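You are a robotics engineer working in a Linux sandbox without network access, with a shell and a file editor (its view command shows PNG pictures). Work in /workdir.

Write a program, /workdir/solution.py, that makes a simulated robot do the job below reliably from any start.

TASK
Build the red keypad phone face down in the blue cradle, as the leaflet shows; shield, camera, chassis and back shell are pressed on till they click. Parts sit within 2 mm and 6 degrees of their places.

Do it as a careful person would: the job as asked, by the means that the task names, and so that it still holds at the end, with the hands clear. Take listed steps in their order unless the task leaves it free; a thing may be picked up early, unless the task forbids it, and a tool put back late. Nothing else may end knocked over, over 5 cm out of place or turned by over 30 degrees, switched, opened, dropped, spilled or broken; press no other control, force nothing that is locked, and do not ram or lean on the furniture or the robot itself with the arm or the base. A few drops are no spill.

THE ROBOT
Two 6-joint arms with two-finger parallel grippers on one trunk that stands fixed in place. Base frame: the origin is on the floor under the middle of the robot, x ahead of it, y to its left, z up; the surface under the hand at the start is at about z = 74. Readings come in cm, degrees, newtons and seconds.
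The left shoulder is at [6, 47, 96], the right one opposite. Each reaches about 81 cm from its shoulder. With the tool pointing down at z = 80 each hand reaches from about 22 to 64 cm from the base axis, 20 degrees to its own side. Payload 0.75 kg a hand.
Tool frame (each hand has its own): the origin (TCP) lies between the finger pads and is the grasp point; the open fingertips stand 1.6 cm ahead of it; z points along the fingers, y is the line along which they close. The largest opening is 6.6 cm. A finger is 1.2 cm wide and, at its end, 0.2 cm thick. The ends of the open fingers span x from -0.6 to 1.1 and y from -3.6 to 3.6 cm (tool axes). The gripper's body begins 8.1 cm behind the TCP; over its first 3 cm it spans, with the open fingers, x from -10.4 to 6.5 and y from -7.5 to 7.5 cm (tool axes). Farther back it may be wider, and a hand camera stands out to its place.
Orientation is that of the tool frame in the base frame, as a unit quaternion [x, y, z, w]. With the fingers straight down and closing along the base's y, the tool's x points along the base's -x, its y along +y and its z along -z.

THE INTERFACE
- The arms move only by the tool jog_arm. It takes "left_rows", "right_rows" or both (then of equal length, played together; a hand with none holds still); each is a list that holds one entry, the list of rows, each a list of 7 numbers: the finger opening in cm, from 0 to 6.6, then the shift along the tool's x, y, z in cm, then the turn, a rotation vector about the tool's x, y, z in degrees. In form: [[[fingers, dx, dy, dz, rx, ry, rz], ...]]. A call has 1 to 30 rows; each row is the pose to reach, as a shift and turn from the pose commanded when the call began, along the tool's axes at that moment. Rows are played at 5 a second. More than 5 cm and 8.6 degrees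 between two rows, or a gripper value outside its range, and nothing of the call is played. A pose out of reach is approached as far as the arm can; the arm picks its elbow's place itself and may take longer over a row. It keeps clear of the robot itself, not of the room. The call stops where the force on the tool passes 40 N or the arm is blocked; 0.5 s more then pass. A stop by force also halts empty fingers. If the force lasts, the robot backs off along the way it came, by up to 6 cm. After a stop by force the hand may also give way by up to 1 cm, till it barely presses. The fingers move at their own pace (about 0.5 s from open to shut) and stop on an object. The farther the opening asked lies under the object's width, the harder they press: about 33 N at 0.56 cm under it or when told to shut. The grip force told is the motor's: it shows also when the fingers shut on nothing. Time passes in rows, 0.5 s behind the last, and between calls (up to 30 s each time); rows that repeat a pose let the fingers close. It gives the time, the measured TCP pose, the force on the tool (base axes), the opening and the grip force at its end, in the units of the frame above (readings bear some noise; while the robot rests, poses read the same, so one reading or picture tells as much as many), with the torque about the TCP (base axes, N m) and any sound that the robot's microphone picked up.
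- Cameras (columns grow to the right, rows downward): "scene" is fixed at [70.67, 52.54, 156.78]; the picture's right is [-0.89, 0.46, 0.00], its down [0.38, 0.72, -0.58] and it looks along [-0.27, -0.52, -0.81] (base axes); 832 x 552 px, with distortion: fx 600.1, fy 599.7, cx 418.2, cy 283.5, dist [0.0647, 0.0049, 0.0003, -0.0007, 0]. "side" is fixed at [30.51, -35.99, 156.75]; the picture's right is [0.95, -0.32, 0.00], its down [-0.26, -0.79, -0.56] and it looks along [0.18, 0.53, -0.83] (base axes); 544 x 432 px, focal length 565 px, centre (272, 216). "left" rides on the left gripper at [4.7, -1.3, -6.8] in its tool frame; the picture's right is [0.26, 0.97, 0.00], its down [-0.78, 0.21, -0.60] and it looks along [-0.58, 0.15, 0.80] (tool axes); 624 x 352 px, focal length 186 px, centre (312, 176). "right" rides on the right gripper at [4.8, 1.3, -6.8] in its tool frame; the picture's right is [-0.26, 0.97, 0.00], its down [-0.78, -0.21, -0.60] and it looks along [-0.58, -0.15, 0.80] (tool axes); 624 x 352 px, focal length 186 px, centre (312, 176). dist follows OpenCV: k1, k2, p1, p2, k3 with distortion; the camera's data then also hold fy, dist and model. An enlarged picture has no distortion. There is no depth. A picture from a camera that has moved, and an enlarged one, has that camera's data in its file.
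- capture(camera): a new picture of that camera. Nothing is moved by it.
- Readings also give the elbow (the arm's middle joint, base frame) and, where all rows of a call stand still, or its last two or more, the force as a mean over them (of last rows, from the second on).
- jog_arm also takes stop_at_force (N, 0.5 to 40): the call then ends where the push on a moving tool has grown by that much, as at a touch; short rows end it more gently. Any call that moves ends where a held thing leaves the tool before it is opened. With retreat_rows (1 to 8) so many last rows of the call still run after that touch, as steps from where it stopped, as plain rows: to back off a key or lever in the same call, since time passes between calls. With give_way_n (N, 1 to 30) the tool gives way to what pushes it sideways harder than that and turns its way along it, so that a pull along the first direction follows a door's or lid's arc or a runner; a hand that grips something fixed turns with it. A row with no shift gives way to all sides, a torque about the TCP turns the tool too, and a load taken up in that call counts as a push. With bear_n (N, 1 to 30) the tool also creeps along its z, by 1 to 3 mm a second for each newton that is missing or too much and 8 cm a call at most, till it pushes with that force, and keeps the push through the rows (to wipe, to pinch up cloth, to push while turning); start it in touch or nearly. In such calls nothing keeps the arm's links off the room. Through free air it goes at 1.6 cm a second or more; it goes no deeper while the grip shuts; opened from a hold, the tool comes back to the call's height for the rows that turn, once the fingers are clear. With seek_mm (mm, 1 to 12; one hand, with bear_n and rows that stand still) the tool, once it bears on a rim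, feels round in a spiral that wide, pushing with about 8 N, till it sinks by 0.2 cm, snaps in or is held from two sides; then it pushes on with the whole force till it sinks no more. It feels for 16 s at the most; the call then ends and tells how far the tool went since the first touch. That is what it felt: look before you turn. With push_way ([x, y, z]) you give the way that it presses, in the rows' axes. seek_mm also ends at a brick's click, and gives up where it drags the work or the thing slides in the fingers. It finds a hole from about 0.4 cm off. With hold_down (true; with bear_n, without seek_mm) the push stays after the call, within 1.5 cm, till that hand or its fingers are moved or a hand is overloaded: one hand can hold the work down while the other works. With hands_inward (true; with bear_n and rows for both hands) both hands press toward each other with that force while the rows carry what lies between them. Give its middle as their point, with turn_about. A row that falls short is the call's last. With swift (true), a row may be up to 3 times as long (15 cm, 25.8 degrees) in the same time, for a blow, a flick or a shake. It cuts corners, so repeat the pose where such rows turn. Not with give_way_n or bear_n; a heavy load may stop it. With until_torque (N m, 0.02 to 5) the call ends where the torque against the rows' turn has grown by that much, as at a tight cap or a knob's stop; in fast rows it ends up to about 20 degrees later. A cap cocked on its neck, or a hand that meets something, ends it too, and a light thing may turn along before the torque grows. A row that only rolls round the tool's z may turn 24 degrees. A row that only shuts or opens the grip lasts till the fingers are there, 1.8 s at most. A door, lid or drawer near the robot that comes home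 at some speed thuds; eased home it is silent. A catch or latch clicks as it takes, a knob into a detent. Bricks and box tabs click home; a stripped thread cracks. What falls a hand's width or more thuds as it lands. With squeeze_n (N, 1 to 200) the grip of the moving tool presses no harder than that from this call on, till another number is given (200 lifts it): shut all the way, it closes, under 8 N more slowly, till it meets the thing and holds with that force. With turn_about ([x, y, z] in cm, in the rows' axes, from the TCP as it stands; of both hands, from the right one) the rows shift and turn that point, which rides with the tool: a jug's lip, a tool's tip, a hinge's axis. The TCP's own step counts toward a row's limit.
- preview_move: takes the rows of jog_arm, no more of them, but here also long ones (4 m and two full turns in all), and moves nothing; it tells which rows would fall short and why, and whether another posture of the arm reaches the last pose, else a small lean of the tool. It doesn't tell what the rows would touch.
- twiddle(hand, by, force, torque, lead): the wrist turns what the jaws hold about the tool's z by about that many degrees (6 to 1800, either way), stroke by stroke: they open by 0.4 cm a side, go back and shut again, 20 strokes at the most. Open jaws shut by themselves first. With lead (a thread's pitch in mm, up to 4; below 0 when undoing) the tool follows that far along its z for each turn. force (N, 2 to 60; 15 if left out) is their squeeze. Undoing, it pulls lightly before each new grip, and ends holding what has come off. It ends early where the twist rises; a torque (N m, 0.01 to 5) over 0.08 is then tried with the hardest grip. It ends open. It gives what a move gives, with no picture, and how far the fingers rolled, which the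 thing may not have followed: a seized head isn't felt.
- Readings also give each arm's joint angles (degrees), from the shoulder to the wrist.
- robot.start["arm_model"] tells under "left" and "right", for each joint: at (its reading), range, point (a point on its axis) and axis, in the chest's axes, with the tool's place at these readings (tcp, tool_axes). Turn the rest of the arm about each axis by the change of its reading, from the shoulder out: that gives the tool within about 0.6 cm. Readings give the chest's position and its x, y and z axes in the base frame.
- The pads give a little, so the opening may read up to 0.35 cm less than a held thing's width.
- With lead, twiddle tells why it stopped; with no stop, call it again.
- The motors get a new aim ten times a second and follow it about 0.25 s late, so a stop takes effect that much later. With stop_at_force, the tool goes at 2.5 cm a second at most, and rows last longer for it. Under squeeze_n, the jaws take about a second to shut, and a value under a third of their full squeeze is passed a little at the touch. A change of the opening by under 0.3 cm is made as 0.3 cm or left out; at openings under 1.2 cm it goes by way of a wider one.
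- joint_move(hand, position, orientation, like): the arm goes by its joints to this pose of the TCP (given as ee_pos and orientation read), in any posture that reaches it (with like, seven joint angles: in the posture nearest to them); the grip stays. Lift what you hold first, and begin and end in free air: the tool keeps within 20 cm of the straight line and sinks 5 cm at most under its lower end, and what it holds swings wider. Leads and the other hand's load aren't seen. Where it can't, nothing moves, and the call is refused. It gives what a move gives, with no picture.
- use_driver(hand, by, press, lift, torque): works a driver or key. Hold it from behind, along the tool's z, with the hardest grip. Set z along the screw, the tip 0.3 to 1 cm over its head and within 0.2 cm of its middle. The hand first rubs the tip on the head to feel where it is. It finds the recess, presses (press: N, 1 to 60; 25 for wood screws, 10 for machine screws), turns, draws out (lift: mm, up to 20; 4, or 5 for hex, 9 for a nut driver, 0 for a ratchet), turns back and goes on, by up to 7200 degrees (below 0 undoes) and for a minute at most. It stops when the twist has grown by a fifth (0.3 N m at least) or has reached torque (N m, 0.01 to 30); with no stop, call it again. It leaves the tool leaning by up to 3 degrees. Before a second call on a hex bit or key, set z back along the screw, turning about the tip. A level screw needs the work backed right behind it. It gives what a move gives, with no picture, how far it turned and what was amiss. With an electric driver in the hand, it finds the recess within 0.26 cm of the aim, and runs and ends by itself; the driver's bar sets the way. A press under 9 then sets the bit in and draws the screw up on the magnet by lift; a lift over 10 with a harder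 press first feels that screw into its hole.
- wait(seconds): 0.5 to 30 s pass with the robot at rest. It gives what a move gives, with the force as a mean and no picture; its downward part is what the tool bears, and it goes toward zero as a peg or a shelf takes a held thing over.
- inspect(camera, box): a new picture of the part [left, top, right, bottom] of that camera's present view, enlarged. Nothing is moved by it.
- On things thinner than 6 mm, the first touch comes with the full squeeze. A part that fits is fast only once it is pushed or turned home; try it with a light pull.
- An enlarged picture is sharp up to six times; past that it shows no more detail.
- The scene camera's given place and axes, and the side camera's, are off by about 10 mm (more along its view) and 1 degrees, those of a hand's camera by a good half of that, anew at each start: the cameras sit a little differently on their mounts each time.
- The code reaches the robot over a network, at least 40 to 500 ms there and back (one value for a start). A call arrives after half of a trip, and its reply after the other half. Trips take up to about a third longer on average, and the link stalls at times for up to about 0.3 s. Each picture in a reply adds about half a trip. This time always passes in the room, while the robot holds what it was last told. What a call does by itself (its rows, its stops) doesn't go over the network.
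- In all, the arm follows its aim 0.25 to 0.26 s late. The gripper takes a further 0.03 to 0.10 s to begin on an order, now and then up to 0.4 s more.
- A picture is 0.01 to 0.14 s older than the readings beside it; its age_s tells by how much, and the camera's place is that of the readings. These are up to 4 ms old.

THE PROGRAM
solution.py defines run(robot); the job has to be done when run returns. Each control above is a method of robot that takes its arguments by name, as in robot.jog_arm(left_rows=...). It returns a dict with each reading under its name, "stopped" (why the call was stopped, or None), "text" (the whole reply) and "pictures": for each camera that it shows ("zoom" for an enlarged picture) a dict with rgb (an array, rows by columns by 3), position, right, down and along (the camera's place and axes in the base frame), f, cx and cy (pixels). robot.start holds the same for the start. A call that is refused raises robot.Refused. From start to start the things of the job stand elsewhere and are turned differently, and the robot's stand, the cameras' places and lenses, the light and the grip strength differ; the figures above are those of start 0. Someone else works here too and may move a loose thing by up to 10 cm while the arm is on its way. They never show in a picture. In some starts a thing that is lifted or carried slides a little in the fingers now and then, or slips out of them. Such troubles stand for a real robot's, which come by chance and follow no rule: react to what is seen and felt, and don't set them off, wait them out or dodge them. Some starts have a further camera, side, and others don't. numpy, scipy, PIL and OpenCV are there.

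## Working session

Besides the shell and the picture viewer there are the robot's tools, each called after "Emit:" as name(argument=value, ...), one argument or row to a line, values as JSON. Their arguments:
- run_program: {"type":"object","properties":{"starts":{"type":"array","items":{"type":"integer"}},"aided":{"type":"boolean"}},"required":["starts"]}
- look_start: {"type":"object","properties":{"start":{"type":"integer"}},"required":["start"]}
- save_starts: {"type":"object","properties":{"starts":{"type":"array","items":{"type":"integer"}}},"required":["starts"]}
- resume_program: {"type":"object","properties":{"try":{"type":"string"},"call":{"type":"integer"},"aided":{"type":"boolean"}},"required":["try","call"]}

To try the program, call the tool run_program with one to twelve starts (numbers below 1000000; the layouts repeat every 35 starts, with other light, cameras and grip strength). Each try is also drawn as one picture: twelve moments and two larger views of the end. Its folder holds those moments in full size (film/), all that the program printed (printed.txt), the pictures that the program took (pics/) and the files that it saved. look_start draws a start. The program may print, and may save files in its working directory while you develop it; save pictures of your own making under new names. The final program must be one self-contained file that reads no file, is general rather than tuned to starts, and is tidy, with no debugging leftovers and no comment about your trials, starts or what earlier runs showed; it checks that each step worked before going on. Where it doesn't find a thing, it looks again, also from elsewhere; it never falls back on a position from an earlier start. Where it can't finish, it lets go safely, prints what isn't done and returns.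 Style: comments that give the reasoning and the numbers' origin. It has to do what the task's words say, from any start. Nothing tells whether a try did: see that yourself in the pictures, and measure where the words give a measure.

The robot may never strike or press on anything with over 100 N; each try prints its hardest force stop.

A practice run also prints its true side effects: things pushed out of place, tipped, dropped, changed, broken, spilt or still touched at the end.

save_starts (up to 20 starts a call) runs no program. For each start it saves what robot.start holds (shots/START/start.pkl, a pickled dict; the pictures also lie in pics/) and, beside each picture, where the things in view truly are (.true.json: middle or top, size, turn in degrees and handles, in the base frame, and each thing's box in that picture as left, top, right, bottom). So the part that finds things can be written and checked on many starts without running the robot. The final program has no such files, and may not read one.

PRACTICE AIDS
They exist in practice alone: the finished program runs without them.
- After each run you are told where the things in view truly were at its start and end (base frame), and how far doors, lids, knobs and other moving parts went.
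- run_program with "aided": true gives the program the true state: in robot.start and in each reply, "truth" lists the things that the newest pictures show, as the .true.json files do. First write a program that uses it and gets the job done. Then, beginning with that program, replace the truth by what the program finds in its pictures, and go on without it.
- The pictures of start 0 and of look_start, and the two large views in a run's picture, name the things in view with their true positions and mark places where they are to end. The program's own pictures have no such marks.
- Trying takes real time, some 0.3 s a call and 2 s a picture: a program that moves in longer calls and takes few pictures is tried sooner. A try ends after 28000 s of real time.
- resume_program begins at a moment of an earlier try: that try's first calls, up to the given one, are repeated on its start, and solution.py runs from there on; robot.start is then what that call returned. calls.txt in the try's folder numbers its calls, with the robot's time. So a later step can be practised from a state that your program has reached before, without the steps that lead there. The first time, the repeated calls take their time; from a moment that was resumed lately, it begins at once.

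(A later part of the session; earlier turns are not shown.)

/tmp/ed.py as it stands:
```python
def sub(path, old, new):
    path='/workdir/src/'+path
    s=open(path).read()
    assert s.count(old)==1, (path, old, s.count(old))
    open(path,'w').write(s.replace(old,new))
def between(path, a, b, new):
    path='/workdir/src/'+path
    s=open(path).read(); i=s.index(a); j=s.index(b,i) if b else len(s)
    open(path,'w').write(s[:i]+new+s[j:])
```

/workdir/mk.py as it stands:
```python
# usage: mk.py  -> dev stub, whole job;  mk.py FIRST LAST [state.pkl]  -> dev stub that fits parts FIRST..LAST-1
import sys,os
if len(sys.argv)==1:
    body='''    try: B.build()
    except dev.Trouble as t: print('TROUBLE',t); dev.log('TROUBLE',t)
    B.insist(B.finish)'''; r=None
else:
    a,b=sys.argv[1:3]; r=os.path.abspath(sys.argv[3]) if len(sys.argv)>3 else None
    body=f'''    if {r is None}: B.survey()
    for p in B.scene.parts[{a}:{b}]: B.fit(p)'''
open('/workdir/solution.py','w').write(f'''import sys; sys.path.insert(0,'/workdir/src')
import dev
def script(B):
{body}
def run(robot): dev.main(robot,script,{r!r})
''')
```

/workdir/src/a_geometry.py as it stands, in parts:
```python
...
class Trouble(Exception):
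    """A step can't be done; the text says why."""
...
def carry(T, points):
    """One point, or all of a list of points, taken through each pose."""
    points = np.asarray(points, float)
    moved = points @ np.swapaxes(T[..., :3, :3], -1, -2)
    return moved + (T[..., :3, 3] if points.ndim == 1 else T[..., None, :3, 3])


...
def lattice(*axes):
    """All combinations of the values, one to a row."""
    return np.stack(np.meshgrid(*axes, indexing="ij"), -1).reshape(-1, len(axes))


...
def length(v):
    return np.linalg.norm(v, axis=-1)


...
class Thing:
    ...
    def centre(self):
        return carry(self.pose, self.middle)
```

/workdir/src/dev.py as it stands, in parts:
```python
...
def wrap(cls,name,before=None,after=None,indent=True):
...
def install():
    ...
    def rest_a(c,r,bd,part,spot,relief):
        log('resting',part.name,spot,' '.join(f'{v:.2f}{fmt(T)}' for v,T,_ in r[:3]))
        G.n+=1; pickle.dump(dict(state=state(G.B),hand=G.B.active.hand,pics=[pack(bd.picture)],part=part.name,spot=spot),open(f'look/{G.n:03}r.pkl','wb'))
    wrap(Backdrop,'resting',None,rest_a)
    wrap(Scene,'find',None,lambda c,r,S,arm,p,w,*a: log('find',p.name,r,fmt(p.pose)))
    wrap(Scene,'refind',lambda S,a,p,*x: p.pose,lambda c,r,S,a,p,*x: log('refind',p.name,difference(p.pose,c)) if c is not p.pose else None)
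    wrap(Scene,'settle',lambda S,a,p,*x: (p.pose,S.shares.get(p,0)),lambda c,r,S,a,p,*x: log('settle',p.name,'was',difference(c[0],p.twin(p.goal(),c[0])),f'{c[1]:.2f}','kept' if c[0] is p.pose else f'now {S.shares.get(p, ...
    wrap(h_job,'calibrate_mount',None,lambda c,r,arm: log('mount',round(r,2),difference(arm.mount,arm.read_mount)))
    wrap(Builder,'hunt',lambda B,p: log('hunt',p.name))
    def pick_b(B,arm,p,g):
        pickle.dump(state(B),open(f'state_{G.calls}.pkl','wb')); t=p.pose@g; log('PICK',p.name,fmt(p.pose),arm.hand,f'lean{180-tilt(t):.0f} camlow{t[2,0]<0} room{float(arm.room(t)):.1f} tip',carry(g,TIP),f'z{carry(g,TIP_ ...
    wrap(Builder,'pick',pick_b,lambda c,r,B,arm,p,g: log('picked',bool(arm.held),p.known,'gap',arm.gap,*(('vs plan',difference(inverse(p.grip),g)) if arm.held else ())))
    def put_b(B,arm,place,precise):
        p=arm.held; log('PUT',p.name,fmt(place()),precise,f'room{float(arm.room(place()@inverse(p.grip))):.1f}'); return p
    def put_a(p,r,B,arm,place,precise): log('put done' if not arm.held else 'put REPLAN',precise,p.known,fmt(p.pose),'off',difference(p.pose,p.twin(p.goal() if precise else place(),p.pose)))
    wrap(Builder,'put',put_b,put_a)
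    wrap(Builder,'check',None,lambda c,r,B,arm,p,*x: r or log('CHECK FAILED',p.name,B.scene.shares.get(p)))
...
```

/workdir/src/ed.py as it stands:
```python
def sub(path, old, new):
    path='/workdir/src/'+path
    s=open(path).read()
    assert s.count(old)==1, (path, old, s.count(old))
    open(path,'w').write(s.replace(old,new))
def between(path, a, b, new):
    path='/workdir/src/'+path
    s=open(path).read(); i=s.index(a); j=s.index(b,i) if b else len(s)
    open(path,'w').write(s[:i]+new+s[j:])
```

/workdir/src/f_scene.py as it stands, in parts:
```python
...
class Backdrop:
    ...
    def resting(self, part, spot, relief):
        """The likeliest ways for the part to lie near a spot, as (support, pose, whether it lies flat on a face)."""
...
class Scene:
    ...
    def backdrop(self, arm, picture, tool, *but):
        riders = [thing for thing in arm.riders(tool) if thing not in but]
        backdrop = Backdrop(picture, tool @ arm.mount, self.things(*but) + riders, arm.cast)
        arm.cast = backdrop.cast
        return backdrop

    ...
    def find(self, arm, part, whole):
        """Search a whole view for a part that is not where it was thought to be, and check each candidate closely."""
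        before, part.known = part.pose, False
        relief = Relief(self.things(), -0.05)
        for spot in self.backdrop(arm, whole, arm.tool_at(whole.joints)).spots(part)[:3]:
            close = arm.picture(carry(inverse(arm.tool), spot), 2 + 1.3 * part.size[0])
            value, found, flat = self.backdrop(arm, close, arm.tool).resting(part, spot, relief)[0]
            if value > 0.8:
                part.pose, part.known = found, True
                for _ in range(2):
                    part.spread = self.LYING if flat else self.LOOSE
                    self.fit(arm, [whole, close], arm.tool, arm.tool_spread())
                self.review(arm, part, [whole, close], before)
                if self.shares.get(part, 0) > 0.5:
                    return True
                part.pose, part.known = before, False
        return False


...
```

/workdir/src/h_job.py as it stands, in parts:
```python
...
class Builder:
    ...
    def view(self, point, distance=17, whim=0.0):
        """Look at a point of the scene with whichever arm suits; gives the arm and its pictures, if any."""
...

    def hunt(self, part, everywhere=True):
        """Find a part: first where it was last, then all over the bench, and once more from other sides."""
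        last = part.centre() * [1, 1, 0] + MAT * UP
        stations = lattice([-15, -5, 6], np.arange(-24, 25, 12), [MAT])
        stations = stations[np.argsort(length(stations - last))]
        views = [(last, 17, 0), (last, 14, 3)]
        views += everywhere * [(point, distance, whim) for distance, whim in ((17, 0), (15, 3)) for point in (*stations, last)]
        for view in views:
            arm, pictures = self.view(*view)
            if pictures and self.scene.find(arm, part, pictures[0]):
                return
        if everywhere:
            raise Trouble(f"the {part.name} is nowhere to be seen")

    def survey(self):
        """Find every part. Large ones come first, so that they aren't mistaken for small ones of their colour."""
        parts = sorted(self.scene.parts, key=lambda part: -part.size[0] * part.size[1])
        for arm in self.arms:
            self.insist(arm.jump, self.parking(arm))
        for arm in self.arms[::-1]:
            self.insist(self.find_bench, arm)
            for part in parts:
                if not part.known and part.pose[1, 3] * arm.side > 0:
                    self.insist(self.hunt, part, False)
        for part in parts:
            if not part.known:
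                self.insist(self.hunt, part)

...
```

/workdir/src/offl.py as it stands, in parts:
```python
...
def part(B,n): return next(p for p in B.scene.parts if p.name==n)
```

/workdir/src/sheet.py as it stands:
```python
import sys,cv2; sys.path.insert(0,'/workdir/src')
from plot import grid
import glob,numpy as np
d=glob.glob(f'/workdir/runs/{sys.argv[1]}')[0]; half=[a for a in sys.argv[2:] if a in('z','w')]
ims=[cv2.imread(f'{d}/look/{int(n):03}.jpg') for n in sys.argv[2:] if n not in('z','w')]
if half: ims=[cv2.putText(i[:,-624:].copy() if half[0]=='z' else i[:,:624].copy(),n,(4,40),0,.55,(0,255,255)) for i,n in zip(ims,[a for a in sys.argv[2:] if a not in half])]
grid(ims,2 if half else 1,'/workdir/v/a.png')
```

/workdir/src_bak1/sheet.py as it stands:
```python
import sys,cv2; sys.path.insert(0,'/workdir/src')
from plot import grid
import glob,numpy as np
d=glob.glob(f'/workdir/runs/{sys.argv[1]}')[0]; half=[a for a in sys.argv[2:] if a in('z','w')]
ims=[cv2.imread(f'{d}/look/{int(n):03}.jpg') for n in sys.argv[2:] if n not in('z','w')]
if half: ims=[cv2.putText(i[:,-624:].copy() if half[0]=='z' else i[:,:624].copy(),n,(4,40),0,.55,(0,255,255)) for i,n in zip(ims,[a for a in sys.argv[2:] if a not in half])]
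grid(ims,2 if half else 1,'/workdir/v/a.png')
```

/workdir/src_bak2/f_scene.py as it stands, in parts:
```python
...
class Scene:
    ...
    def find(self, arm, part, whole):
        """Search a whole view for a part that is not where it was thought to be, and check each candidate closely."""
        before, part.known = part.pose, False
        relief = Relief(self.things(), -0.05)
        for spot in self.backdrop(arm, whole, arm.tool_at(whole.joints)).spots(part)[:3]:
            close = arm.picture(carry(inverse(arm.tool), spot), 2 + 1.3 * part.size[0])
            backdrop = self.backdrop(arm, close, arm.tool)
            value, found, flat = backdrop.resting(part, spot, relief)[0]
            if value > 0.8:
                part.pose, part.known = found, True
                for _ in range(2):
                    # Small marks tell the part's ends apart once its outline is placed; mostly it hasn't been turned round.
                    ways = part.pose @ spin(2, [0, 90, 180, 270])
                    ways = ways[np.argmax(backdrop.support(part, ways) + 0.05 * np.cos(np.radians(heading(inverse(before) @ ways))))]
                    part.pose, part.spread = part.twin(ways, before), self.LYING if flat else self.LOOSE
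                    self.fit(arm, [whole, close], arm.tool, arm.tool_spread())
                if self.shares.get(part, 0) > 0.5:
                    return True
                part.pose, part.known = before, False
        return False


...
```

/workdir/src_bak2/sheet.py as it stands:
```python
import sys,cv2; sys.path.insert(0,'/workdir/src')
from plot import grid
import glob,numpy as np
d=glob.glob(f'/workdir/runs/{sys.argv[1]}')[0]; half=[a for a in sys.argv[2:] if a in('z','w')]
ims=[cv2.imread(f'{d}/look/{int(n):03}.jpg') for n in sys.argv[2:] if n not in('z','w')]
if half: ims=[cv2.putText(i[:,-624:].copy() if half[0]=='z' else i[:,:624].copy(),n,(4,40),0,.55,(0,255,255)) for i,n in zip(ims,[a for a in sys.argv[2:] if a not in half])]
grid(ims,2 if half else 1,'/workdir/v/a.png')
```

View /workdir/v/a.png

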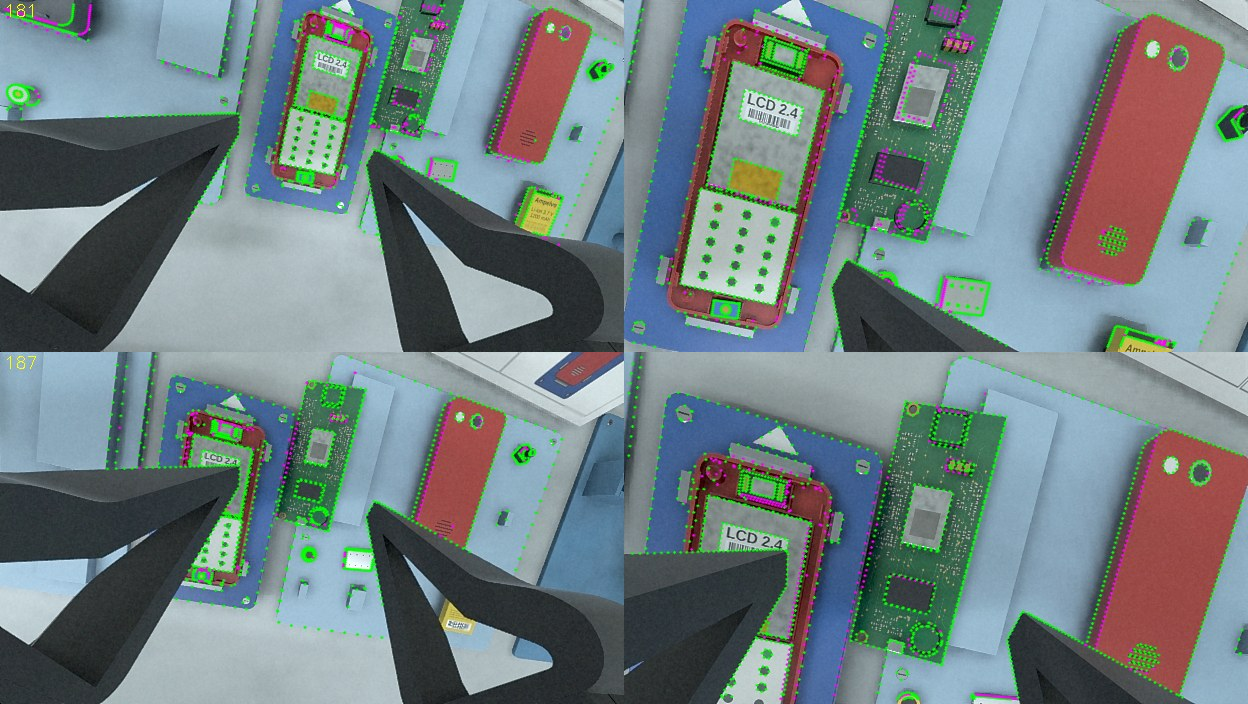

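```bash
cd /workdir && ./py - <<'EOF'
from ed import *
p='f_scene.py'
sub(p,'''            value, found, flat = self.backdrop(arm, close, arm.tool).resting(part, spot, relief)[0]
''','''            backdrop = self.backdrop(arm, close, arm.tool)
            value, found, flat = backdrop.resting(part, spot, relief)[0]
            if value > 0.3 and not part.small:
                # The spot may have been anywhere on a large part.
                again = backdrop.resting(part, carry(found, part.middle), relief)[0]
                value, found, flat = max((value, found, flat), again, key=lambda entry: entry[0])
''')
p='h_job.py'
between(p,'    def hunt(','    def survey(','''    def sight(self, part, point, distance, whim):
        arm, pictures = self.view(point, distance, whim)
        return bool(pictures) and self.scene.find(arm, part, pictures[0])

    def hunt(self, part, everywhere=True):
        """Find a part: first where it was last, then all over the bench, and once more from other sides."""
        last = part.centre() * [1, 1, 0] + MAT * UP
        stations = lattice([-15, -5, 6], np.arange(-24, 25, 12), [MAT])
        stations = stations[np.argsort(length(stations - last))]
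        views = [(last, 17, 0), (last, 14, 3)]
        views += everywhere * [(point, distance, whim) for distance, whim in ((17, 0), (15, 3)) for point in (*stations, last)]
        for point, distance, whim in views:
            # What shows poorly, or far from the middle of the view, must show again in a view of its own.
            if self.sight(part, point, distance, whim) and (
                    self.scene.shares[part] > 0.6 and length((part.centre() - point)[:2]) < 4 - 2 * part.covers
                    or self.sight(part, part.centre(), 15, 1)):
                return
        if everywhere:
            raise Trouble(f"the {part.name} is nowhere to be seen")

''')
EOF
python3 mk.py
./py -c "
import dev; dev.install()"; rm -f moves.pkl; timeout 200 ./py src/simplan.py small 3 12
```

```text
{1: 2, 2: 6, 3: 4} 30s
```

Emit:
run_program(
  starts=[6,16,21,32,20,8,25,1],
)

```text
start 6: the program ran to its end; ended at 16 s after 16 calls; force stops 0; side effects: none; picture: runs/030_start6/film.png
truly, at the start (base frame, cm): front housing middle [58.0, 12.0, 75.6], turned -90.0 degrees; display module middle [45.5, 28.8, 75.3], turned -90.0 degrees; rubber keypad middle [45.5, 12.0, 75.4], turned -90.0 degrees; earpiece capsule middle [45.8, 22.5, 75.3], turned -106.0 degrees; blue microphone middle [49.4, -8.0, 74.6], turned -111.0 degrees; green main board middle [58.0, -8.0, 75.3], turned -90.0 degrees; brass buzzer motor middle [46.7, -5.2, 74.6], turned -87.0 degrees; round loudspeaker middle [56.0, 28.8, 75.4], turned -90.0 degrees; white torch lamp middle [48.9, 19.1, 74.7], turned -104.0 degrees; yellow battery middle [46.6, -22.3, 75.4], turned -97.0 degrees; processor shield middle [49.0, -12.7, 74.6], turned -90.0 degrees; camera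 module middle [60.2, -25.0, 74.9], turned -102.0 degrees; grey chassis middle [58.0, 21.0, 75.7], turned -90.0 degrees; red back shell middle [58.2, -16.9, 75.5], turned -92.0 degrees; microscope base middle [53.5, -66.0, 76.5], turned -90.0 degrees; objective lens middle [64.0, -80.8, 77.0], turned -90.0 degrees
truly, at the end (base frame, cm): front housing middle [58.0, 12.0, 75.6], turned -90.0 degrees; display module middle [45.5, 28.8, 75.3], turned -90.0 degrees; rubber keypad middle [45.5, 12.0, 75.4], turned -90.0 degrees; earpiece capsule middle [45.8, 22.5, 75.3], turned -106.0 degrees; blue microphone middle [49.4, -8.0, 74.6], turned -111.0 degrees; green main board middle [58.0, -8.0, 75.3], turned -90.0 degrees; brass buzzer motor middle [46.7, -5.2, 74.6], turned -87.0 degrees; round loudspeaker middle [56.0, 28.8, 75.4], turned -90.0 degrees; white torch lamp middle [48.9, 19.1, 74.7], turned -104.0 degrees; yellow battery middle [46.6, -22.3, 75.4], turned -97.0 degrees; processor shield middle [49.0, -12.7, 74.6], turned -90.0 degrees; camera module middle [60.2, -25.0, 74.9], turned -102.0 degrees; grey chassis middle [58.0, 21.0, 75.7], turned -90.0 degrees; red back shell middle [58.2, -16.9, 75.5], turned -92.0 degrees; teal back cover middle [48.8, 55.5, 76.3], turned -90.0 degrees; stage clip middle [45.3, -36.0, 75.8], turned -90.0 degrees
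    return step(*arguments)
  File "/workdir/src/dev.py", line 52, in g
    c=before(*a,**k) if before else None; G.depth+=indent
      ~~~~~~^^^^^^^^
TypeError: install.<locals>.<lambda>() takes 2 positional arguments but 3 were given

calls 16 t 15 real 21 cpu 3 stops [] fitted 0

start 16: the program ran to its end; ended at 22 s after 16 calls; force stops 0; side effects: none; picture: runs/030_start16/film.png
truly, at the start (base frame, cm): front housing middle [53.0, 22.0, 75.6], turned -90.0 degrees; display module middle [40.5, 39.0, 75.3], turned -87.0 degrees; rubber keypad middle [40.7, 21.7, 75.4], turned -94.0 degrees; earpiece capsule middle [39.4, 32.2, 74.8], turned -87.0 degrees; blue microphone middle [39.0, -5.8, 74.6], turned -80.0 degrees; green main board middle [53.0, 2.0, 75.3], turned -90.0 degrees; brass buzzer motor middle [40.1, 4.4, 75.0], turned -69.0 degrees; round loudspeaker middle [54.7, 38.1, 74.7], turned -91.0 degrees; white torch lamp middle [44.4, 29.7, 74.7], turned -92.0 degrees; yellow battery middle [41.7, -11.9, 75.4], turned -89.0 degrees; processor shield middle [41.7, -1.5, 75.0], turned -92.0 degrees; camera module middle [56.0, -12.5, 74.9], turned -97.0 degrees; grey chassis middle [53.0, 31.0, 75.7], turned -90.0 degrees; red back shell middle [53.0, -7.0, 75.5], turned -90.0 degrees; stage clip middle [40.3, -26.0, 75.8], turned -90.0 degrees; microscope column middle [57.0, -24.8, 83.3], turned -90.0 degrees
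truly, at the end (base frame, cm): front housing middle [53.0, 22.0, 75.6], turned -90.0 degrees; display module middle [40.5, 39.0, 75.3], turned -87.0 degrees; rubber keypad middle [40.7, 21.7, 75.4], turned -94.0 degrees; earpiece capsule middle [39.4, 32.2, 74.8], turned -87.0 degrees; blue microphone middle [39.0, -5.8, 74.6], turned -80.0 degrees; green main board middle [53.0, 2.0, 75.3], turned -90.0 degrees; brass buzzer motor middle [40.1, 4.4, 75.0], turned -69.0 degrees; round loudspeaker middle [54.7, 38.1, 74.7], turned -91.0 degrees; white torch lamp middle [44.4, 29.7, 74.7], turned -92.0 degrees; yellow battery middle [41.7, -11.9, 75.4], turned -89.0 degrees; processor shield middle [41.7, -1.5, 75.0], turned -92.0 degrees; camera module middle [56.0, -12.5, 74.9], turned -97.0 degrees; grey chassis middle [53.0, 31.0, 75.7], turned -90.0 degrees; red back shell middle [53.0, -7.0, 75.5], turned -90.0 degrees; stage clip middle [40.3, -26.0, 75.8], turned -90.0 degrees; microscope column middle [57.0, -24.8, 83.3], turned -90.0 degrees
    return step(*arguments)
  File "/workdir/src/dev.py", line 52, in g
    c=before(*a,**k) if before else None; G.depth+=indent
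      ~~~~~~^^^^^^^^
TypeError: install.<locals>.<lambda>() takes 2 positional arguments but 3 were given

calls 16 t 20 real 24 cpu 3 stops [] fitted 0

start 21: the program ran to its end; ended at 21 s after 16 calls; force stops 0; side effects: none; picture: runs/030_start21/film.png
truly, at the start (base frame, cm): front housing middle [58.0, 22.0, 75.6], turned -90.0 degrees; display module middle [45.5, 38.8, 75.3], turned -90.0 degrees; rubber keypad middle [45.5, 22.0, 75.4], turned -90.0 degrees; earpiece capsule middle [49.1, 29.1, 74.6], turned -88.0 degrees; blue microphone middle [44.4, -5.9, 74.6], turned -88.0 degrees; green main board middle [57.8, 2.0, 75.3], turned -90.0 degrees; brass buzzer motor middle [48.1, 5.0, 74.6], turned -88.0 degrees; round loudspeaker middle [52.0, 37.9, 74.7], turned -100.0 degrees; white torch lamp middle [45.5, 28.0, 75.4], turned -90.0 degrees; yellow battery middle [45.5, -12.2, 75.4], turned -90.0 degrees; processor shield middle [46.8, -0.6, 75.0], turned -74.0 degrees; camera module middle [52.9, -14.1, 75.0], turned -106.0 degrees; grey chassis middle [58.0, 31.0, 75.7], turned -90.0 degrees; red back shell middle [57.8, -6.8, 75.5], turned -92.0 degrees; stage clip middle [45.3, -26.0, 75.8], turned -90.0 degrees; microscope column middle [62.0, -24.8, 83.3], turned -90.0 degrees
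truly, at the end (base frame, cm): front housing middle [58.0, 22.0, 75.6], turned -90.0 degrees; display module middle [45.5, 38.8, 75.3], turned -90.0 degrees; rubber keypad middle [45.5, 22.0, 75.4], turned -90.0 degrees; earpiece capsule middle [49.1, 29.1, 74.6], turned -88.0 degrees; blue microphone middle [44.4, -5.9, 74.6], turned -88.0 degrees; green main board middle [57.8, 2.0, 75.3], turned -90.0 degrees; brass buzzer motor middle [48.1, 5.0, 74.6], turned -88.0 degrees; round loudspeaker middle [52.0, 37.9, 74.7], turned -100.0 degrees; white torch lamp middle [45.5, 28.0, 75.4], turned -90.0 degrees; yellow battery middle [45.5, -12.2, 75.4], turned -90.0 degrees; processor shield middle [46.8, -0.6, 75.0], turned -74.0 degrees; camera module middle [52.9, -14.1, 75.0], turned -106.0 degrees; grey chassis middle [58.0, 31.0, 75.7], turned -90.0 degrees; red back shell middle [57.8, -6.8, 75.5], turned -92.0 degrees; stage clip middle [45.3, -26.0, 75.8], turned -90.0 degrees; stage clip middle [45.3, -31.5, 75.8], turned -90.0 degrees
    return step(*arguments)
  File "/workdir/src/dev.py", line 52, in g
    c=before(*a,**k) if before else None; G.depth+=indent
      ~~~~~~^^^^^^^^
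TypeError: install.<locals>.<lambda>() takes 2 positional arguments but 3 were given

calls 16 t 19 real 23 cpu 3 stops [] fitted 0

start 32: the program ran to its end; ended at 16 s after 16 calls; force stops 0; side effects: none; picture: runs/030_start32/film.png
truly, at the start (base frame, cm): front housing middle [53.0, 12.0, 75.6], turned -90.0 degrees; display module middle [40.5, 28.8, 75.3], turned -90.0 degrees; rubber keypad middle [40.6, 12.1, 75.4], turned -85.0 degrees; earpiece capsule middle [42.1, 22.9, 74.6], turned -88.0 degrees; blue microphone middle [39.7, -17.2, 74.6], turned -88.0 degrees; green main board middle [53.0, -8.0, 75.3], turned -90.0 degrees; brass buzzer motor middle [40.0, -7.8, 74.6], turned -98.0 degrees; round loudspeaker middle [52.3, 27.3, 74.7], turned -70.0 degrees; white torch lamp middle [42.1, 18.7, 74.7], turned -100.0 degrees; yellow battery middle [40.5, -22.2, 75.4], turned -90.0 degrees; processor shield middle [41.6, -11.5, 75.0], turned -90.0 degrees; camera module middle [43.3, -17.5, 74.9], turned -83.0 degrees; grey chassis middle [53.0, 21.0, 75.7], turned -90.0 degrees; red back shell middle [53.0, -17.0, 75.5], turned -90.0 degrees; stage clip middle [40.3, -36.0, 75.8], turned -90.0 degrees
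truly, at the end (base frame, cm): front housing middle [53.0, 12.0, 75.6], turned -90.0 degrees; display module middle [40.5, 28.8, 75.3], turned -90.0 degrees; rubber keypad middle [40.6, 12.1, 75.4], turned -85.0 degrees; earpiece capsule middle [42.1, 22.9, 74.6], turned -88.0 degrees; blue microphone middle [39.7, -17.2, 74.6], turned -88.0 degrees; green main board middle [53.0, -8.0, 75.3], turned -90.0 degrees; brass buzzer motor middle [40.0, -7.8, 74.6], turned -98.0 degrees; round loudspeaker middle [52.3, 27.3, 74.7], turned -70.0 degrees; white torch lamp middle [42.1, 18.7, 74.7], turned -100.0 degrees; yellow battery middle [40.5, -22.2, 75.4], turned -90.0 degrees; processor shield middle [41.6, -11.5, 75.0], turned -90.0 degrees; camera module middle [43.3, -17.5, 74.9], turned -83.0 degrees; grey chassis middle [53.0, 21.0, 75.7], turned -90.0 degrees; red back shell middle [53.0, -17.0, 75.5], turned -90.0 degrees; teal back cover middle [43.8, 55.5, 76.3], turned -90.0 degrees; smartphone frame middle [43.8, 55.5, 76.0], turned -90.0 degrees
    return step(*arguments)
  File "/workdir/src/dev.py", line 52, in g
    c=before(*a,**k) if before else None; G.depth+=indent
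      ~~~~~~^^^^^^^^
TypeError: install.<locals>.<lambda>() takes 2 positional arguments but 3 were given

calls 16 t 15 real 21 cpu 3 stops [] fitted 0

start 20: the program ran to its end; ended at 15 s after 16 calls; force stops 0; side effects: none; picture: runs/030_start20/film.png
truly, at the start (base frame, cm): front housing middle [58.0, 7.0, 75.6], turned -90.0 degrees; display module middle [45.5, 23.8, 75.3], turned -90.0 degrees; rubber keypad middle [45.5, 7.0, 75.4], turned -90.0 degrees; earpiece capsule middle [46.6, 17.5, 74.6], turned -84.0 degrees; blue microphone middle [46.4, -21.4, 74.7], turned -90.0 degrees; green main board middle [58.0, -13.0, 75.3], turned -90.0 degrees; brass buzzer motor middle [44.5, -12.3, 74.6], turned -112.0 degrees; round loudspeaker middle [58.5, 22.8, 74.7], turned -70.0 degrees; white torch lamp middle [46.6, 14.3, 74.7], turned -103.0 degrees; yellow battery middle [47.2, -27.0, 75.4], turned -90.0 degrees; processor shield middle [45.0, -16.7, 75.1], turned -88.0 degrees; camera module middle [48.8, -19.9, 74.9], turned -80.0 degrees; grey chassis middle [58.0, 16.0, 75.7], turned -90.0 degrees; red back shell middle [58.0, -22.0, 75.5], turned -90.0 degrees; stage clip middle [45.3, -41.0, 75.8], turned -90.0 degrees; microscope column middle [62.0, -39.8, 83.3], turned -90.0 degrees
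truly, at the end (base frame, cm): front housing middle [58.0, 7.0, 75.6], turned -90.0 degrees; display module middle [45.5, 23.8, 75.3], turned -90.0 degrees; rubber keypad middle [45.5, 7.0, 75.4], turned -90.0 degrees; earpiece capsule middle [46.6, 17.5, 74.6], turned -84.0 degrees; blue microphone middle [46.4, -21.4, 74.7], turned -90.0 degrees; green main board middle [58.0, -13.0, 75.3], turned -90.0 degrees; brass buzzer motor middle [44.5, -12.3, 74.6], turned -112.0 degrees; round loudspeaker middle [58.5, 22.8, 74.7], turned -70.0 degrees; white torch lamp middle [46.6, 14.3, 74.7], turned -103.0 degrees; yellow battery middle [47.2, -27.0, 75.4], turned -90.0 degrees; processor shield middle [45.0, -16.7, 75.1], turned -88.0 degrees; camera module middle [48.8, -19.9, 74.9], turned -80.0 degrees; grey chassis middle [58.0, 16.0, 75.7], turned -90.0 degrees; red back shell middle [58.0, -22.0, 75.5], turned -90.0 degrees; teal back cover middle [48.8, 50.5, 76.3], turned -90.0 degrees; smartphone frame middle [48.8, 50.5, 76.0], turned -90.0 degrees
    return step(*arguments)
  File "/workdir/src/dev.py", line 52, in g
    c=before(*a,**k) if before else None; G.depth+=indent
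      ~~~~~~^^^^^^^^
TypeError: install.<locals>.<lambda>() takes 2 positional arguments but 3 were given

calls 16 t 15 real 26 cpu 4 stops [] fitted 0

start 8: the program ran to its end; ended at 15 s after 16 calls; force stops 0; side effects: none; picture: runs/030_start8/film.png
truly, at the start (base frame, cm): front housing middle [53.0, 17.0, 75.6], turned -90.0 degrees; display module middle [40.5, 33.8, 75.3], turned -90.0 degrees; rubber keypad middle [40.5, 17.0, 75.4], turned -90.0 degrees; earpiece capsule middle [42.5, 27.2, 74.6], turned -96.0 degrees; blue microphone middle [40.1, -12.6, 74.6], turned -79.0 degrees; green main board middle [53.0, -3.0, 75.3], turned -90.0 degrees; brass buzzer motor middle [44.9, -4.7, 74.6], turned -75.0 degrees; round loudspeaker middle [52.8, 33.9, 75.0], turned -92.0 degrees; white torch lamp middle [39.5, 25.5, 74.7], turned -82.0 degrees; yellow battery middle [40.5, -17.2, 75.4], turned -90.0 degrees; processor shield middle [41.5, -6.1, 75.0], turned -91.0 degrees; camera module middle [50.4, -20.3, 75.1], turned -87.0 degrees; grey chassis middle [53.0, 26.0, 75.7], turned -90.0 degrees; red back shell middle [53.0, -12.0, 75.5], turned -90.0 degrees; teal back cover middle [43.8, 60.5, 76.3], turned -90.0 degrees; smartphone frame middle [43.8, 60.5, 76.0], turned -90.0 degrees
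truly, at the end (base frame, cm): front housing middle [53.0, 17.0, 75.6], turned -90.0 degrees; display module middle [40.5, 33.8, 75.3], turned -90.0 degrees; rubber keypad middle [40.5, 17.0, 75.4], turned -90.0 degrees; earpiece capsule middle [42.5, 27.2, 74.6], turned -96.0 degrees; blue microphone middle [40.1, -12.6, 74.6], turned -79.0 degrees; green main board middle [53.0, -3.0, 75.3], turned -90.0 degrees; brass buzzer motor middle [44.9, -4.7, 74.6], turned -75.0 degrees; round loudspeaker middle [52.8, 33.9, 75.0], turned -92.0 degrees; white torch lamp middle [39.5, 25.5, 74.7], turned -82.0 degrees; yellow battery middle [40.5, -17.2, 75.4], turned -90.0 degrees; processor shield middle [41.5, -6.1, 75.0], turned -91.0 degrees; camera module middle [50.4, -20.3, 75.1], turned -87.0 degrees; grey chassis middle [53.0, 26.0, 75.7], turned -90.0 degrees; red back shell middle [53.0, -12.0, 75.5], turned -90.0 degrees; stage clip middle [40.3, -31.0, 75.8], turned -90.0 degrees; microscope column middle [57.0, -29.8, 83.3], turned -90.0 degrees
    return step(*arguments)
  File "/workdir/src/dev.py", line 52, in g
    c=before(*a,**k) if before else None; G.depth+=indent
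      ~~~~~~^^^^^^^^
TypeError: install.<locals>.<lambda>() takes 2 positional arguments but 3 were given

calls 16 t 14 real 26 cpu 4 stops [] fitted 0

start 25: the program ran to its end; ended at 15 s after 16 calls; force stops 0; side effects: none; picture: runs/030_start25/film.png
truly, at the start (base frame, cm): front housing middle [53.0, 22.0, 75.6], turned -90.0 degrees; display module middle [40.5, 38.8, 75.3], turned -90.0 degrees; rubber keypad middle [40.5, 22.0, 75.4], turned -90.0 degrees; earpiece capsule middle [42.5, 32.4, 74.6], turned -94.0 degrees; blue microphone middle [44.6, 1.7, 74.6], turned -80.0 degrees; green main board middle [53.0, 2.0, 75.3], turned -90.0 degrees; brass buzzer motor middle [41.3, 5.9, 74.4], turned -80.0 degrees; round loudspeaker middle [46.3, 39.0, 74.7], turned -85.0 degrees; white torch lamp middle [39.6, 31.0, 74.7], turned -72.0 degrees; yellow battery middle [40.4, -12.0, 75.4], turned -88.0 degrees; processor shield middle [41.2, -1.4, 75.1], turned -85.0 degrees; camera module middle [47.8, -14.1, 74.9], turned -74.0 degrees; grey chassis middle [53.0, 31.0, 75.7], turned -90.0 degrees; red back shell middle [53.0, -7.0, 75.5], turned -90.0 degrees; stage clip middle [40.3, -26.0, 75.8], turned -90.0 degrees; microscope column middle [57.0, -24.8, 83.3], turned -90.0 degrees
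truly, at the end (base frame, cm): front housing middle [53.0, 22.0, 75.6], turned -90.0 degrees; display module middle [40.5, 38.8, 75.3], turned -90.0 degrees; rubber keypad middle [40.5, 22.0, 75.4], turned -90.0 degrees; earpiece capsule middle [42.5, 32.4, 74.6], turned -94.0 degrees; blue microphone middle [44.6, 1.7, 74.6], turned -80.0 degrees; green main board middle [53.0, 2.0, 75.3], turned -90.0 degrees; brass buzzer motor middle [41.3, 5.9, 74.4], turned -80.0 degrees; round loudspeaker middle [46.3, 39.0, 74.7], turned -85.0 degrees; white torch lamp middle [39.6, 31.0, 74.7], turned -72.0 degrees; yellow battery middle [40.4, -12.0, 75.4], turned -88.0 degrees; processor shield middle [41.2, -1.4, 75.1], turned -85.0 degrees; camera module middle [47.8, -14.1, 74.9], turned -74.0 degrees; grey chassis middle [53.0, 31.0, 75.7], turned -90.0 degrees; red back shell middle [53.0, -7.0, 75.5], turned -90.0 degrees; stage clip middle [40.3, -26.0, 75.8], turned -90.0 degrees; microscope column middle [57.0, -24.8, 83.3], turned -90.0 degrees
    return step(*arguments)
  File "/workdir/src/dev.py", line 52, in g
    c=before(*a,**k) if before else None; G.depth+=indent
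      ~~~~~~^^^^^^^^
TypeError: install.<locals>.<lambda>() takes 2 positional arguments but 3 were given

calls 16 t 14 real 26 cpu 4 stops [] fitted 0

start 1: the program ran to its end; ended at 15 s after 16 calls; force stops 0; side effects: none; picture: runs/030_start1/film.png
truly, at the start (base frame, cm): front housing middle [53.0, 7.0, 75.6], turned -90.0 degrees; display module middle [40.5, 23.8, 75.3], turned -90.0 degrees; rubber keypad middle [40.5, 7.0, 75.4], turned -90.0 degrees; earpiece capsule middle [44.1, 13.3, 74.6], turned -106.0 degrees; blue microphone middle [41.7, -22.4, 74.6], turned -83.0 degrees; green main board middle [53.0, -13.0, 75.3], turned -90.0 degrees; brass buzzer motor middle [43.7, -15.2, 74.6], turned -91.0 degrees; round loudspeaker middle [55.2, 24.2, 74.7], turned -97.0 degrees; white torch lamp middle [44.5, 16.7, 74.7], turned -96.0 degrees; yellow battery middle [40.5, -27.2, 75.4], turned -90.0 degrees; processor shield middle [40.2, -16.4, 75.3], turned -106.0 degrees; camera module middle [51.9, -27.6, 74.9], turned -89.0 degrees; grey chassis middle [53.0, 16.0, 75.7], turned -90.0 degrees; red back shell middle [53.0, -22.0, 75.5], turned -90.0 degrees; stage clip middle [40.3, -41.0, 75.8], turned -90.0 degrees; microscope column middle [57.0, -39.8, 83.3], turned -90.0 degrees
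truly, at the end (base frame, cm): front housing middle [53.0, 7.0, 75.6], turned -90.0 degrees; display module middle [40.5, 23.8, 75.3], turned -90.0 degrees; rubber keypad middle [40.5, 7.0, 75.4], turned -90.0 degrees; earpiece capsule middle [44.1, 13.3, 74.6], turned -106.0 degrees; blue microphone middle [41.7, -22.4, 74.6], turned -83.0 degrees; green main board middle [53.0, -13.0, 75.3], turned -90.0 degrees; brass buzzer motor middle [43.7, -15.2, 74.6], turned -91.0 degrees; round loudspeaker middle [55.2, 24.2, 74.7], turned -97.0 degrees; white torch lamp middle [44.5, 16.7, 74.7], turned -96.0 degrees; yellow battery middle [40.5, -27.2, 75.4], turned -90.0 degrees; processor shield middle [40.2, -16.4, 75.3], turned -106.0 degrees; camera module middle [51.9, -27.6, 74.9], turned -89.0 degrees; grey chassis middle [53.0, 16.0, 75.7], turned -90.0 degrees; red back shell middle [53.0, -22.0, 75.5], turned -90.0 degrees; teal back cover middle [43.8, 50.5, 76.3], turned -90.0 degrees; smartphone frame middle [43.8, 50.5, 76.0], turned -90.0 degrees
    return step(*arguments)
  File "/workdir/src/dev.py", line 52, in g
    c=before(*a,**k) if before else None; G.depth+=indent
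      ~~~~~~^^^^^^^^
TypeError: install.<locals>.<lambda>() takes 2 positional arguments but 3 were given

calls 16 t 15 real 26 cpu 4 stops [] fitted 0
```

```bash
cd /workdir && ./py - <<'EOF'
from ed import *
sub('dev.py',"wrap(Builder,'hunt',lambda B,p: log","wrap(Builder,'hunt',lambda B,p,*x: log")
EOF
rm -rf runs/030_*
df -h /workdir | tail -1; du -sh runs
```

```text
/dev/vda        252G  3.6G   78G   5% /
1.9G	runs
```

Emit:
run_program(
  starts=[16],
)

```text
start 16: the program ran to its end; ended at 1565 s after 956 calls; force stops 0; side effects: none; picture: runs/031_start16/film.png
truly, at the start (base frame, cm): front housing middle [53.0, 22.0, 75.6], turned -90.0 degrees; display module middle [40.5, 39.0, 75.3], turned -87.0 degrees; rubber keypad middle [40.7, 21.7, 75.4], turned -94.0 degrees; earpiece capsule middle [39.4, 32.2, 74.8], turned -87.0 degrees; blue microphone middle [39.0, -5.8, 74.6], turned -80.0 degrees; green main board middle [53.0, 2.0, 75.3], turned -90.0 degrees; brass buzzer motor middle [40.1, 4.4, 75.0], turned -69.0 degrees; round loudspeaker middle [54.7, 38.1, 74.7], turned -91.0 degrees; white torch lamp middle [44.4, 29.7, 74.7], turned -92.0 degrees; yellow battery middle [41.7, -11.9, 75.4], turned -89.0 degrees; processor shield middle [41.7, -1.5, 75.0], turned -92.0 degrees; camera module middle [56.0, -12.5, 74.9], turned -97.0 degrees; grey chassis middle [53.0, 31.0, 75.7], turned -90.0 degrees; red back shell middle [53.0, -7.0, 75.5], turned -90.0 degrees; stage clip middle [40.3, -26.0, 75.8], turned -90.0 degrees; microscope column middle [57.0, -24.8, 83.3], turned -90.0 degrees
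truly, at the end (base frame, cm): front housing middle [46.5, 12.0, 75.9], turned -90.0 degrees; display module middle [48.4, 12.0, 75.8], turned -90.0 degrees; rubber keypad middle [43.6, 12.0, 75.7], turned -90.0 degrees; earpiece capsule middle [51.7, 12.0, 75.8], turned -90.0 degrees; blue microphone middle [40.8, 12.0, 75.8], turned -90.0 degrees; green main board middle [46.5, 12.0, 76.2], turned -90.0 degrees; round loudspeaker middle [42.2, 12.0, 77.0], turned 9.0 degrees; white torch lamp middle [51.2, 13.6, 77.0], turned 28.0 degrees; yellow battery middle [46.9, 12.0, 77.0], turned -90.0 degrees; processor shield middle [43.7, 12.0, 76.3], turned -91.0 degrees; camera module middle [51.3, 12.0, 76.6], turned -89.0 degrees; grey chassis middle [46.5, 12.0, 76.3], turned -90.0 degrees; red back shell middle [46.5, 12.0, 77.1], turned -90.0 degrees; stage plate middle [40.5, -40.0, 74.9], turned -90.0 degrees; stage clip middle [40.3, -31.5, 75.8], turned -90.0 degrees; height spacer middle [49.2, -42.2, 76.5], turned -90.0 degrees
survey: ok
calls 956 t 1564 real 1850 cpu 165 stops [] fitted 14
```

```bash
cd /workdir && cat > lg.sh <<'EOF'
#!/bin/bash
# lg.sh RUN [from-part] [width] [to-part] : short log
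f=$(ls -d /workdir/runs/$1)/log.txt
sed -n "/===== ${2:-housing}/,/===== ${4:-zzz}/p" $f | grep -a -v -E "edge want|straight miss|fit#|grip [0-9]|resting|bear tip|settle|stops so far|land \[" | sed -E 's/ +/ /g; s/camlow(True|False) //' | cut -c1-${3:-150}
EOF
cat > src/brief.py <<'EOF'
# brief.py 'RUN*' : one line per start and part with anything unusual
import sys,glob,re
for d in sorted(glob.glob('/workdir/runs/'+sys.argv[1])):
    out=[];cur=None;ev='';c0=0
    def flush(c):
        if cur and not re.fullmatch(r'P[lr]SK?(!c)?|P[lr]S!c',ev): out.append(f'{cur[:5]}@{c0}:{ev}')
    for l in open(d+'/log.txt',errors='ignore'):
        m=re.match(r'\[(\d+) ',l)
        if not m:
            if 'Error' in l: ev+=' ERROR '+l.strip()[:80]
            continue
        c=int(m[1])
        if '=====' in l: flush(c); cur=l.split()[-1]; ev=''; c0=c
        elif 'PICK' in l: ev+='P'+('l' if ' left ' in l else 'r')
        elif 'picked False' in l: ev+='x'
        elif 'PUT' in l: ev+='S' if ') True' in l else 'd'
        elif 'REPLAN' in l: ev+='~'
        elif 'CAUGHT' in l: ev+='^'
        elif ' hunt ' in l: ev+='h'
        elif 'find ' in l and ' False' in l and 'refind' not in l: ev+='?'
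        elif 'PRESS' in l: ev+='!'
        elif 'heard: snap' in l: ev+='c'
        elif 'STOPPED' in l: ev+='[slip]' if 'left the tool' in l else '[FORCE]'
        elif 'out of reach' in l: ev+='[reach]' if not ev.endswith('[reach]') else ''
        elif 'LOOK FAILED' in l: ev+='L'
        elif 'CHECK FAILED' in l: ev+='C'
        elif 'ORIENT' in l: ev+='O'
        elif 'confirmed' in l and 'False' in l: ev+='[unconfirmed]'
        elif 'TROUBLE' in l: ev+=' TROUBLE'
    flush(c); print(d.split('/')[-1],c,' '.join(out))
EOF
python3 src/brief.py '031*'; ./lg.sh 031_start16 earpiece 130 board;  grep -a confirmed runs/031_start16/log.txt
```

```text
031_start16 955 earpi@205:PlxPldhPlS shiel@392:PlxPlS!c camer@472:PrdhPlS!c buzze@566:PldhPlS batte@793:PlxPlS shell@860:PrdhPlS!c
[205 330] ===== earpiece
[205 330] PICK earpiece (-6.93 20.29 0.84 h3.1 t89.5) left lean40 room15.8 tip [ 0.17 -0. 0.01] z-0.38 w1.80
[211 341] refind earpiece [ 0.09 -0.03 0.21 -7.27 -18.46 -0.5 ]
[211 341] picked False True gap 3.31
[211 341] PICK earpiece (-6.84 20.27 1.05 h12.3 t107.2) left lean41 room16.8 tip [-0.03 0. 0.09] z-0.39 w1.80
[231 370] picked True True gap 1.76 vs plan [-0.07 0.19 0.01 -7.93 -1.86 1.11]
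[231 370] PUT earpiece (-1.72 14.07 0.74 h112.3 t30.5) False room12.3
[246 399] put done False False (-1.82 14.14 0.79 h112.6 t29.3) off [-0.09 0.07 0.05 -0.61 -1.19 0.1 ]
[246 399] hunt earpiece
[250 406] find earpiece True (-1.75 14.00 0.40 h106.9 t0.3)
[250 406] PICK earpiece (-1.75 14.00 0.40 h106.9 t0.3) left lean4 room32.7 tip [-0.1 0. 0.27] z0.23 w1.80
[265 431] picked True True gap 1.72 vs plan [-0.07 -0.02 0.07 1.5 0.15 -0.77]
[265 431] PUT earpiece (5.33 0.03 1.55 h-0.1 t0.1) True room13.0
[290 467] put done True True (5.26 0.01 1.56 h-1.0 t0.1) off [-0.05 -0.01 -0.01 0.07 -0.12 -0.56]
[290 467] ===== microphone
[290 467] PICK microphone (-7.55 -17.88 0.40 h9.3 t0.1) left lean8 room4.8 tip [0. 0.17 0.29] z0.22 w0.70
[306 499] picked True True gap 0.62 vs plan [-0. 0.02 -0.13 -1.21 -1.46 -0.46]
[306 499] PUT microphone (-5.57 0.10 1.66 h-0.5 t8.9) True room27.9
[328 530] put done True True (-5.66 -0.04 1.58 h-0.2 t0.1) off [-0.08 -0.01 0.01 -0.04 0.05 -0.45]
[328 530] confirm
[340 534] confirmed housing:True[ 0.03 -0.01 0.03] display:True[ 0.04 0.03 -0.01] keypad:True[ 0.03 -0.01 -0.03] earpiece:True[ 0.
[340 534] ===== board
[340 534] confirmed housing:True[ 0.03 -0.01  0.03] display:True[ 0.04  0.03 -0.01] keypad:True[ 0.03 -0.01 -0.03] earpiece:True[ 0.07 -0.02 -0.  ] microphone:True[-0.13 -0.01 -0.01]
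[646 1050] confirmed board:True[-0.08  0.04 -0.01] buzzer:True[-0.02 -0.01  0.01]
[860 1380] confirmed loudspeaker:True[-0.01  0.01  0.01] lamp:True[-0.    0.03  0.  ] battery:True[-0.04  0.01  0.  ]
```

```bash
cd /workdir && grep -a -E "^\[(20[5-9]|21[0-9]|22[0-9]|23[01]) " runs/031_start16/log.txt | grep -a -E "fit#|refind|PICK" | cut -c1-170; n=$(grep -a -E "^\[211 .*fit#" runs/031_start16/log.txt | sed -E 's/.*fit#([0-9]+).*/\1/' | tr '\n' ' '); set -- $n; python3 src/sheet.py 031_start16 $(($1-1)) $n $(($2+1)) z
```

```text
[205 330]    fit#112 l agr0.75 inn [ 0.02 -0.05 -0.04  0.06 -0.03 -0.06] housi0.62 displ0.82 keypa0.83
[205 330]     fit#113 l agr0.76 inn [-0.    0.02  0.02 -0.04  0.01  0.04] housi0.63 displ0.82 keypa0.83
[205 330]  PICK earpiece (-6.93 20.29 0.84 h3.1 t89.5) left lean40 camlowFalse room15.8 tip [ 0.17 -0.    0.01] z-0.38 w1.80
[208 337]    fit#114 l agr0.70 inn [ 0.01  0.02  0.02  0.06  0.17 -0.02] earpi0.70
[211 341]    fit#115 l agr0.71 inn [ 0.01 -0.    0.02  0.02  0.03  0.07] earpi0.64 lamp0.84
[211 341]     fit#116 l agr0.74 inn [-0.   -0.    0.01  0.02 -0.01 -0.  ] earpi0.73 lamp0.84
[211 341]    refind earpiece [  0.09  -0.03   0.21  -7.27 -18.46  -0.5 ]
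[211 341]  PICK earpiece (-6.84 20.27 1.05 h12.3 t107.2) left lean41 camlowFalse room16.8 tip [-0.03  0.    0.09] z-0.39 w1.80
[214 346]    fit#117 l agr0.66 inn [0.03 0.03 0.01 0.11 0.09 0.02] earpi0.64
[217 350]    fit#118 l agr0.69 inn [ 0.01 -0.09  0.02  0.04 -0.08 -0.18] earpi0.69 lamp0.83
[231 370]    fit#119 l agr0.72 inn [ 0.    0.08 -0.03 -0.    0.03  0.13] earpi0.80 grip [ 0.12  0.03  0.02  3.78 -0.54 -6.85]
```

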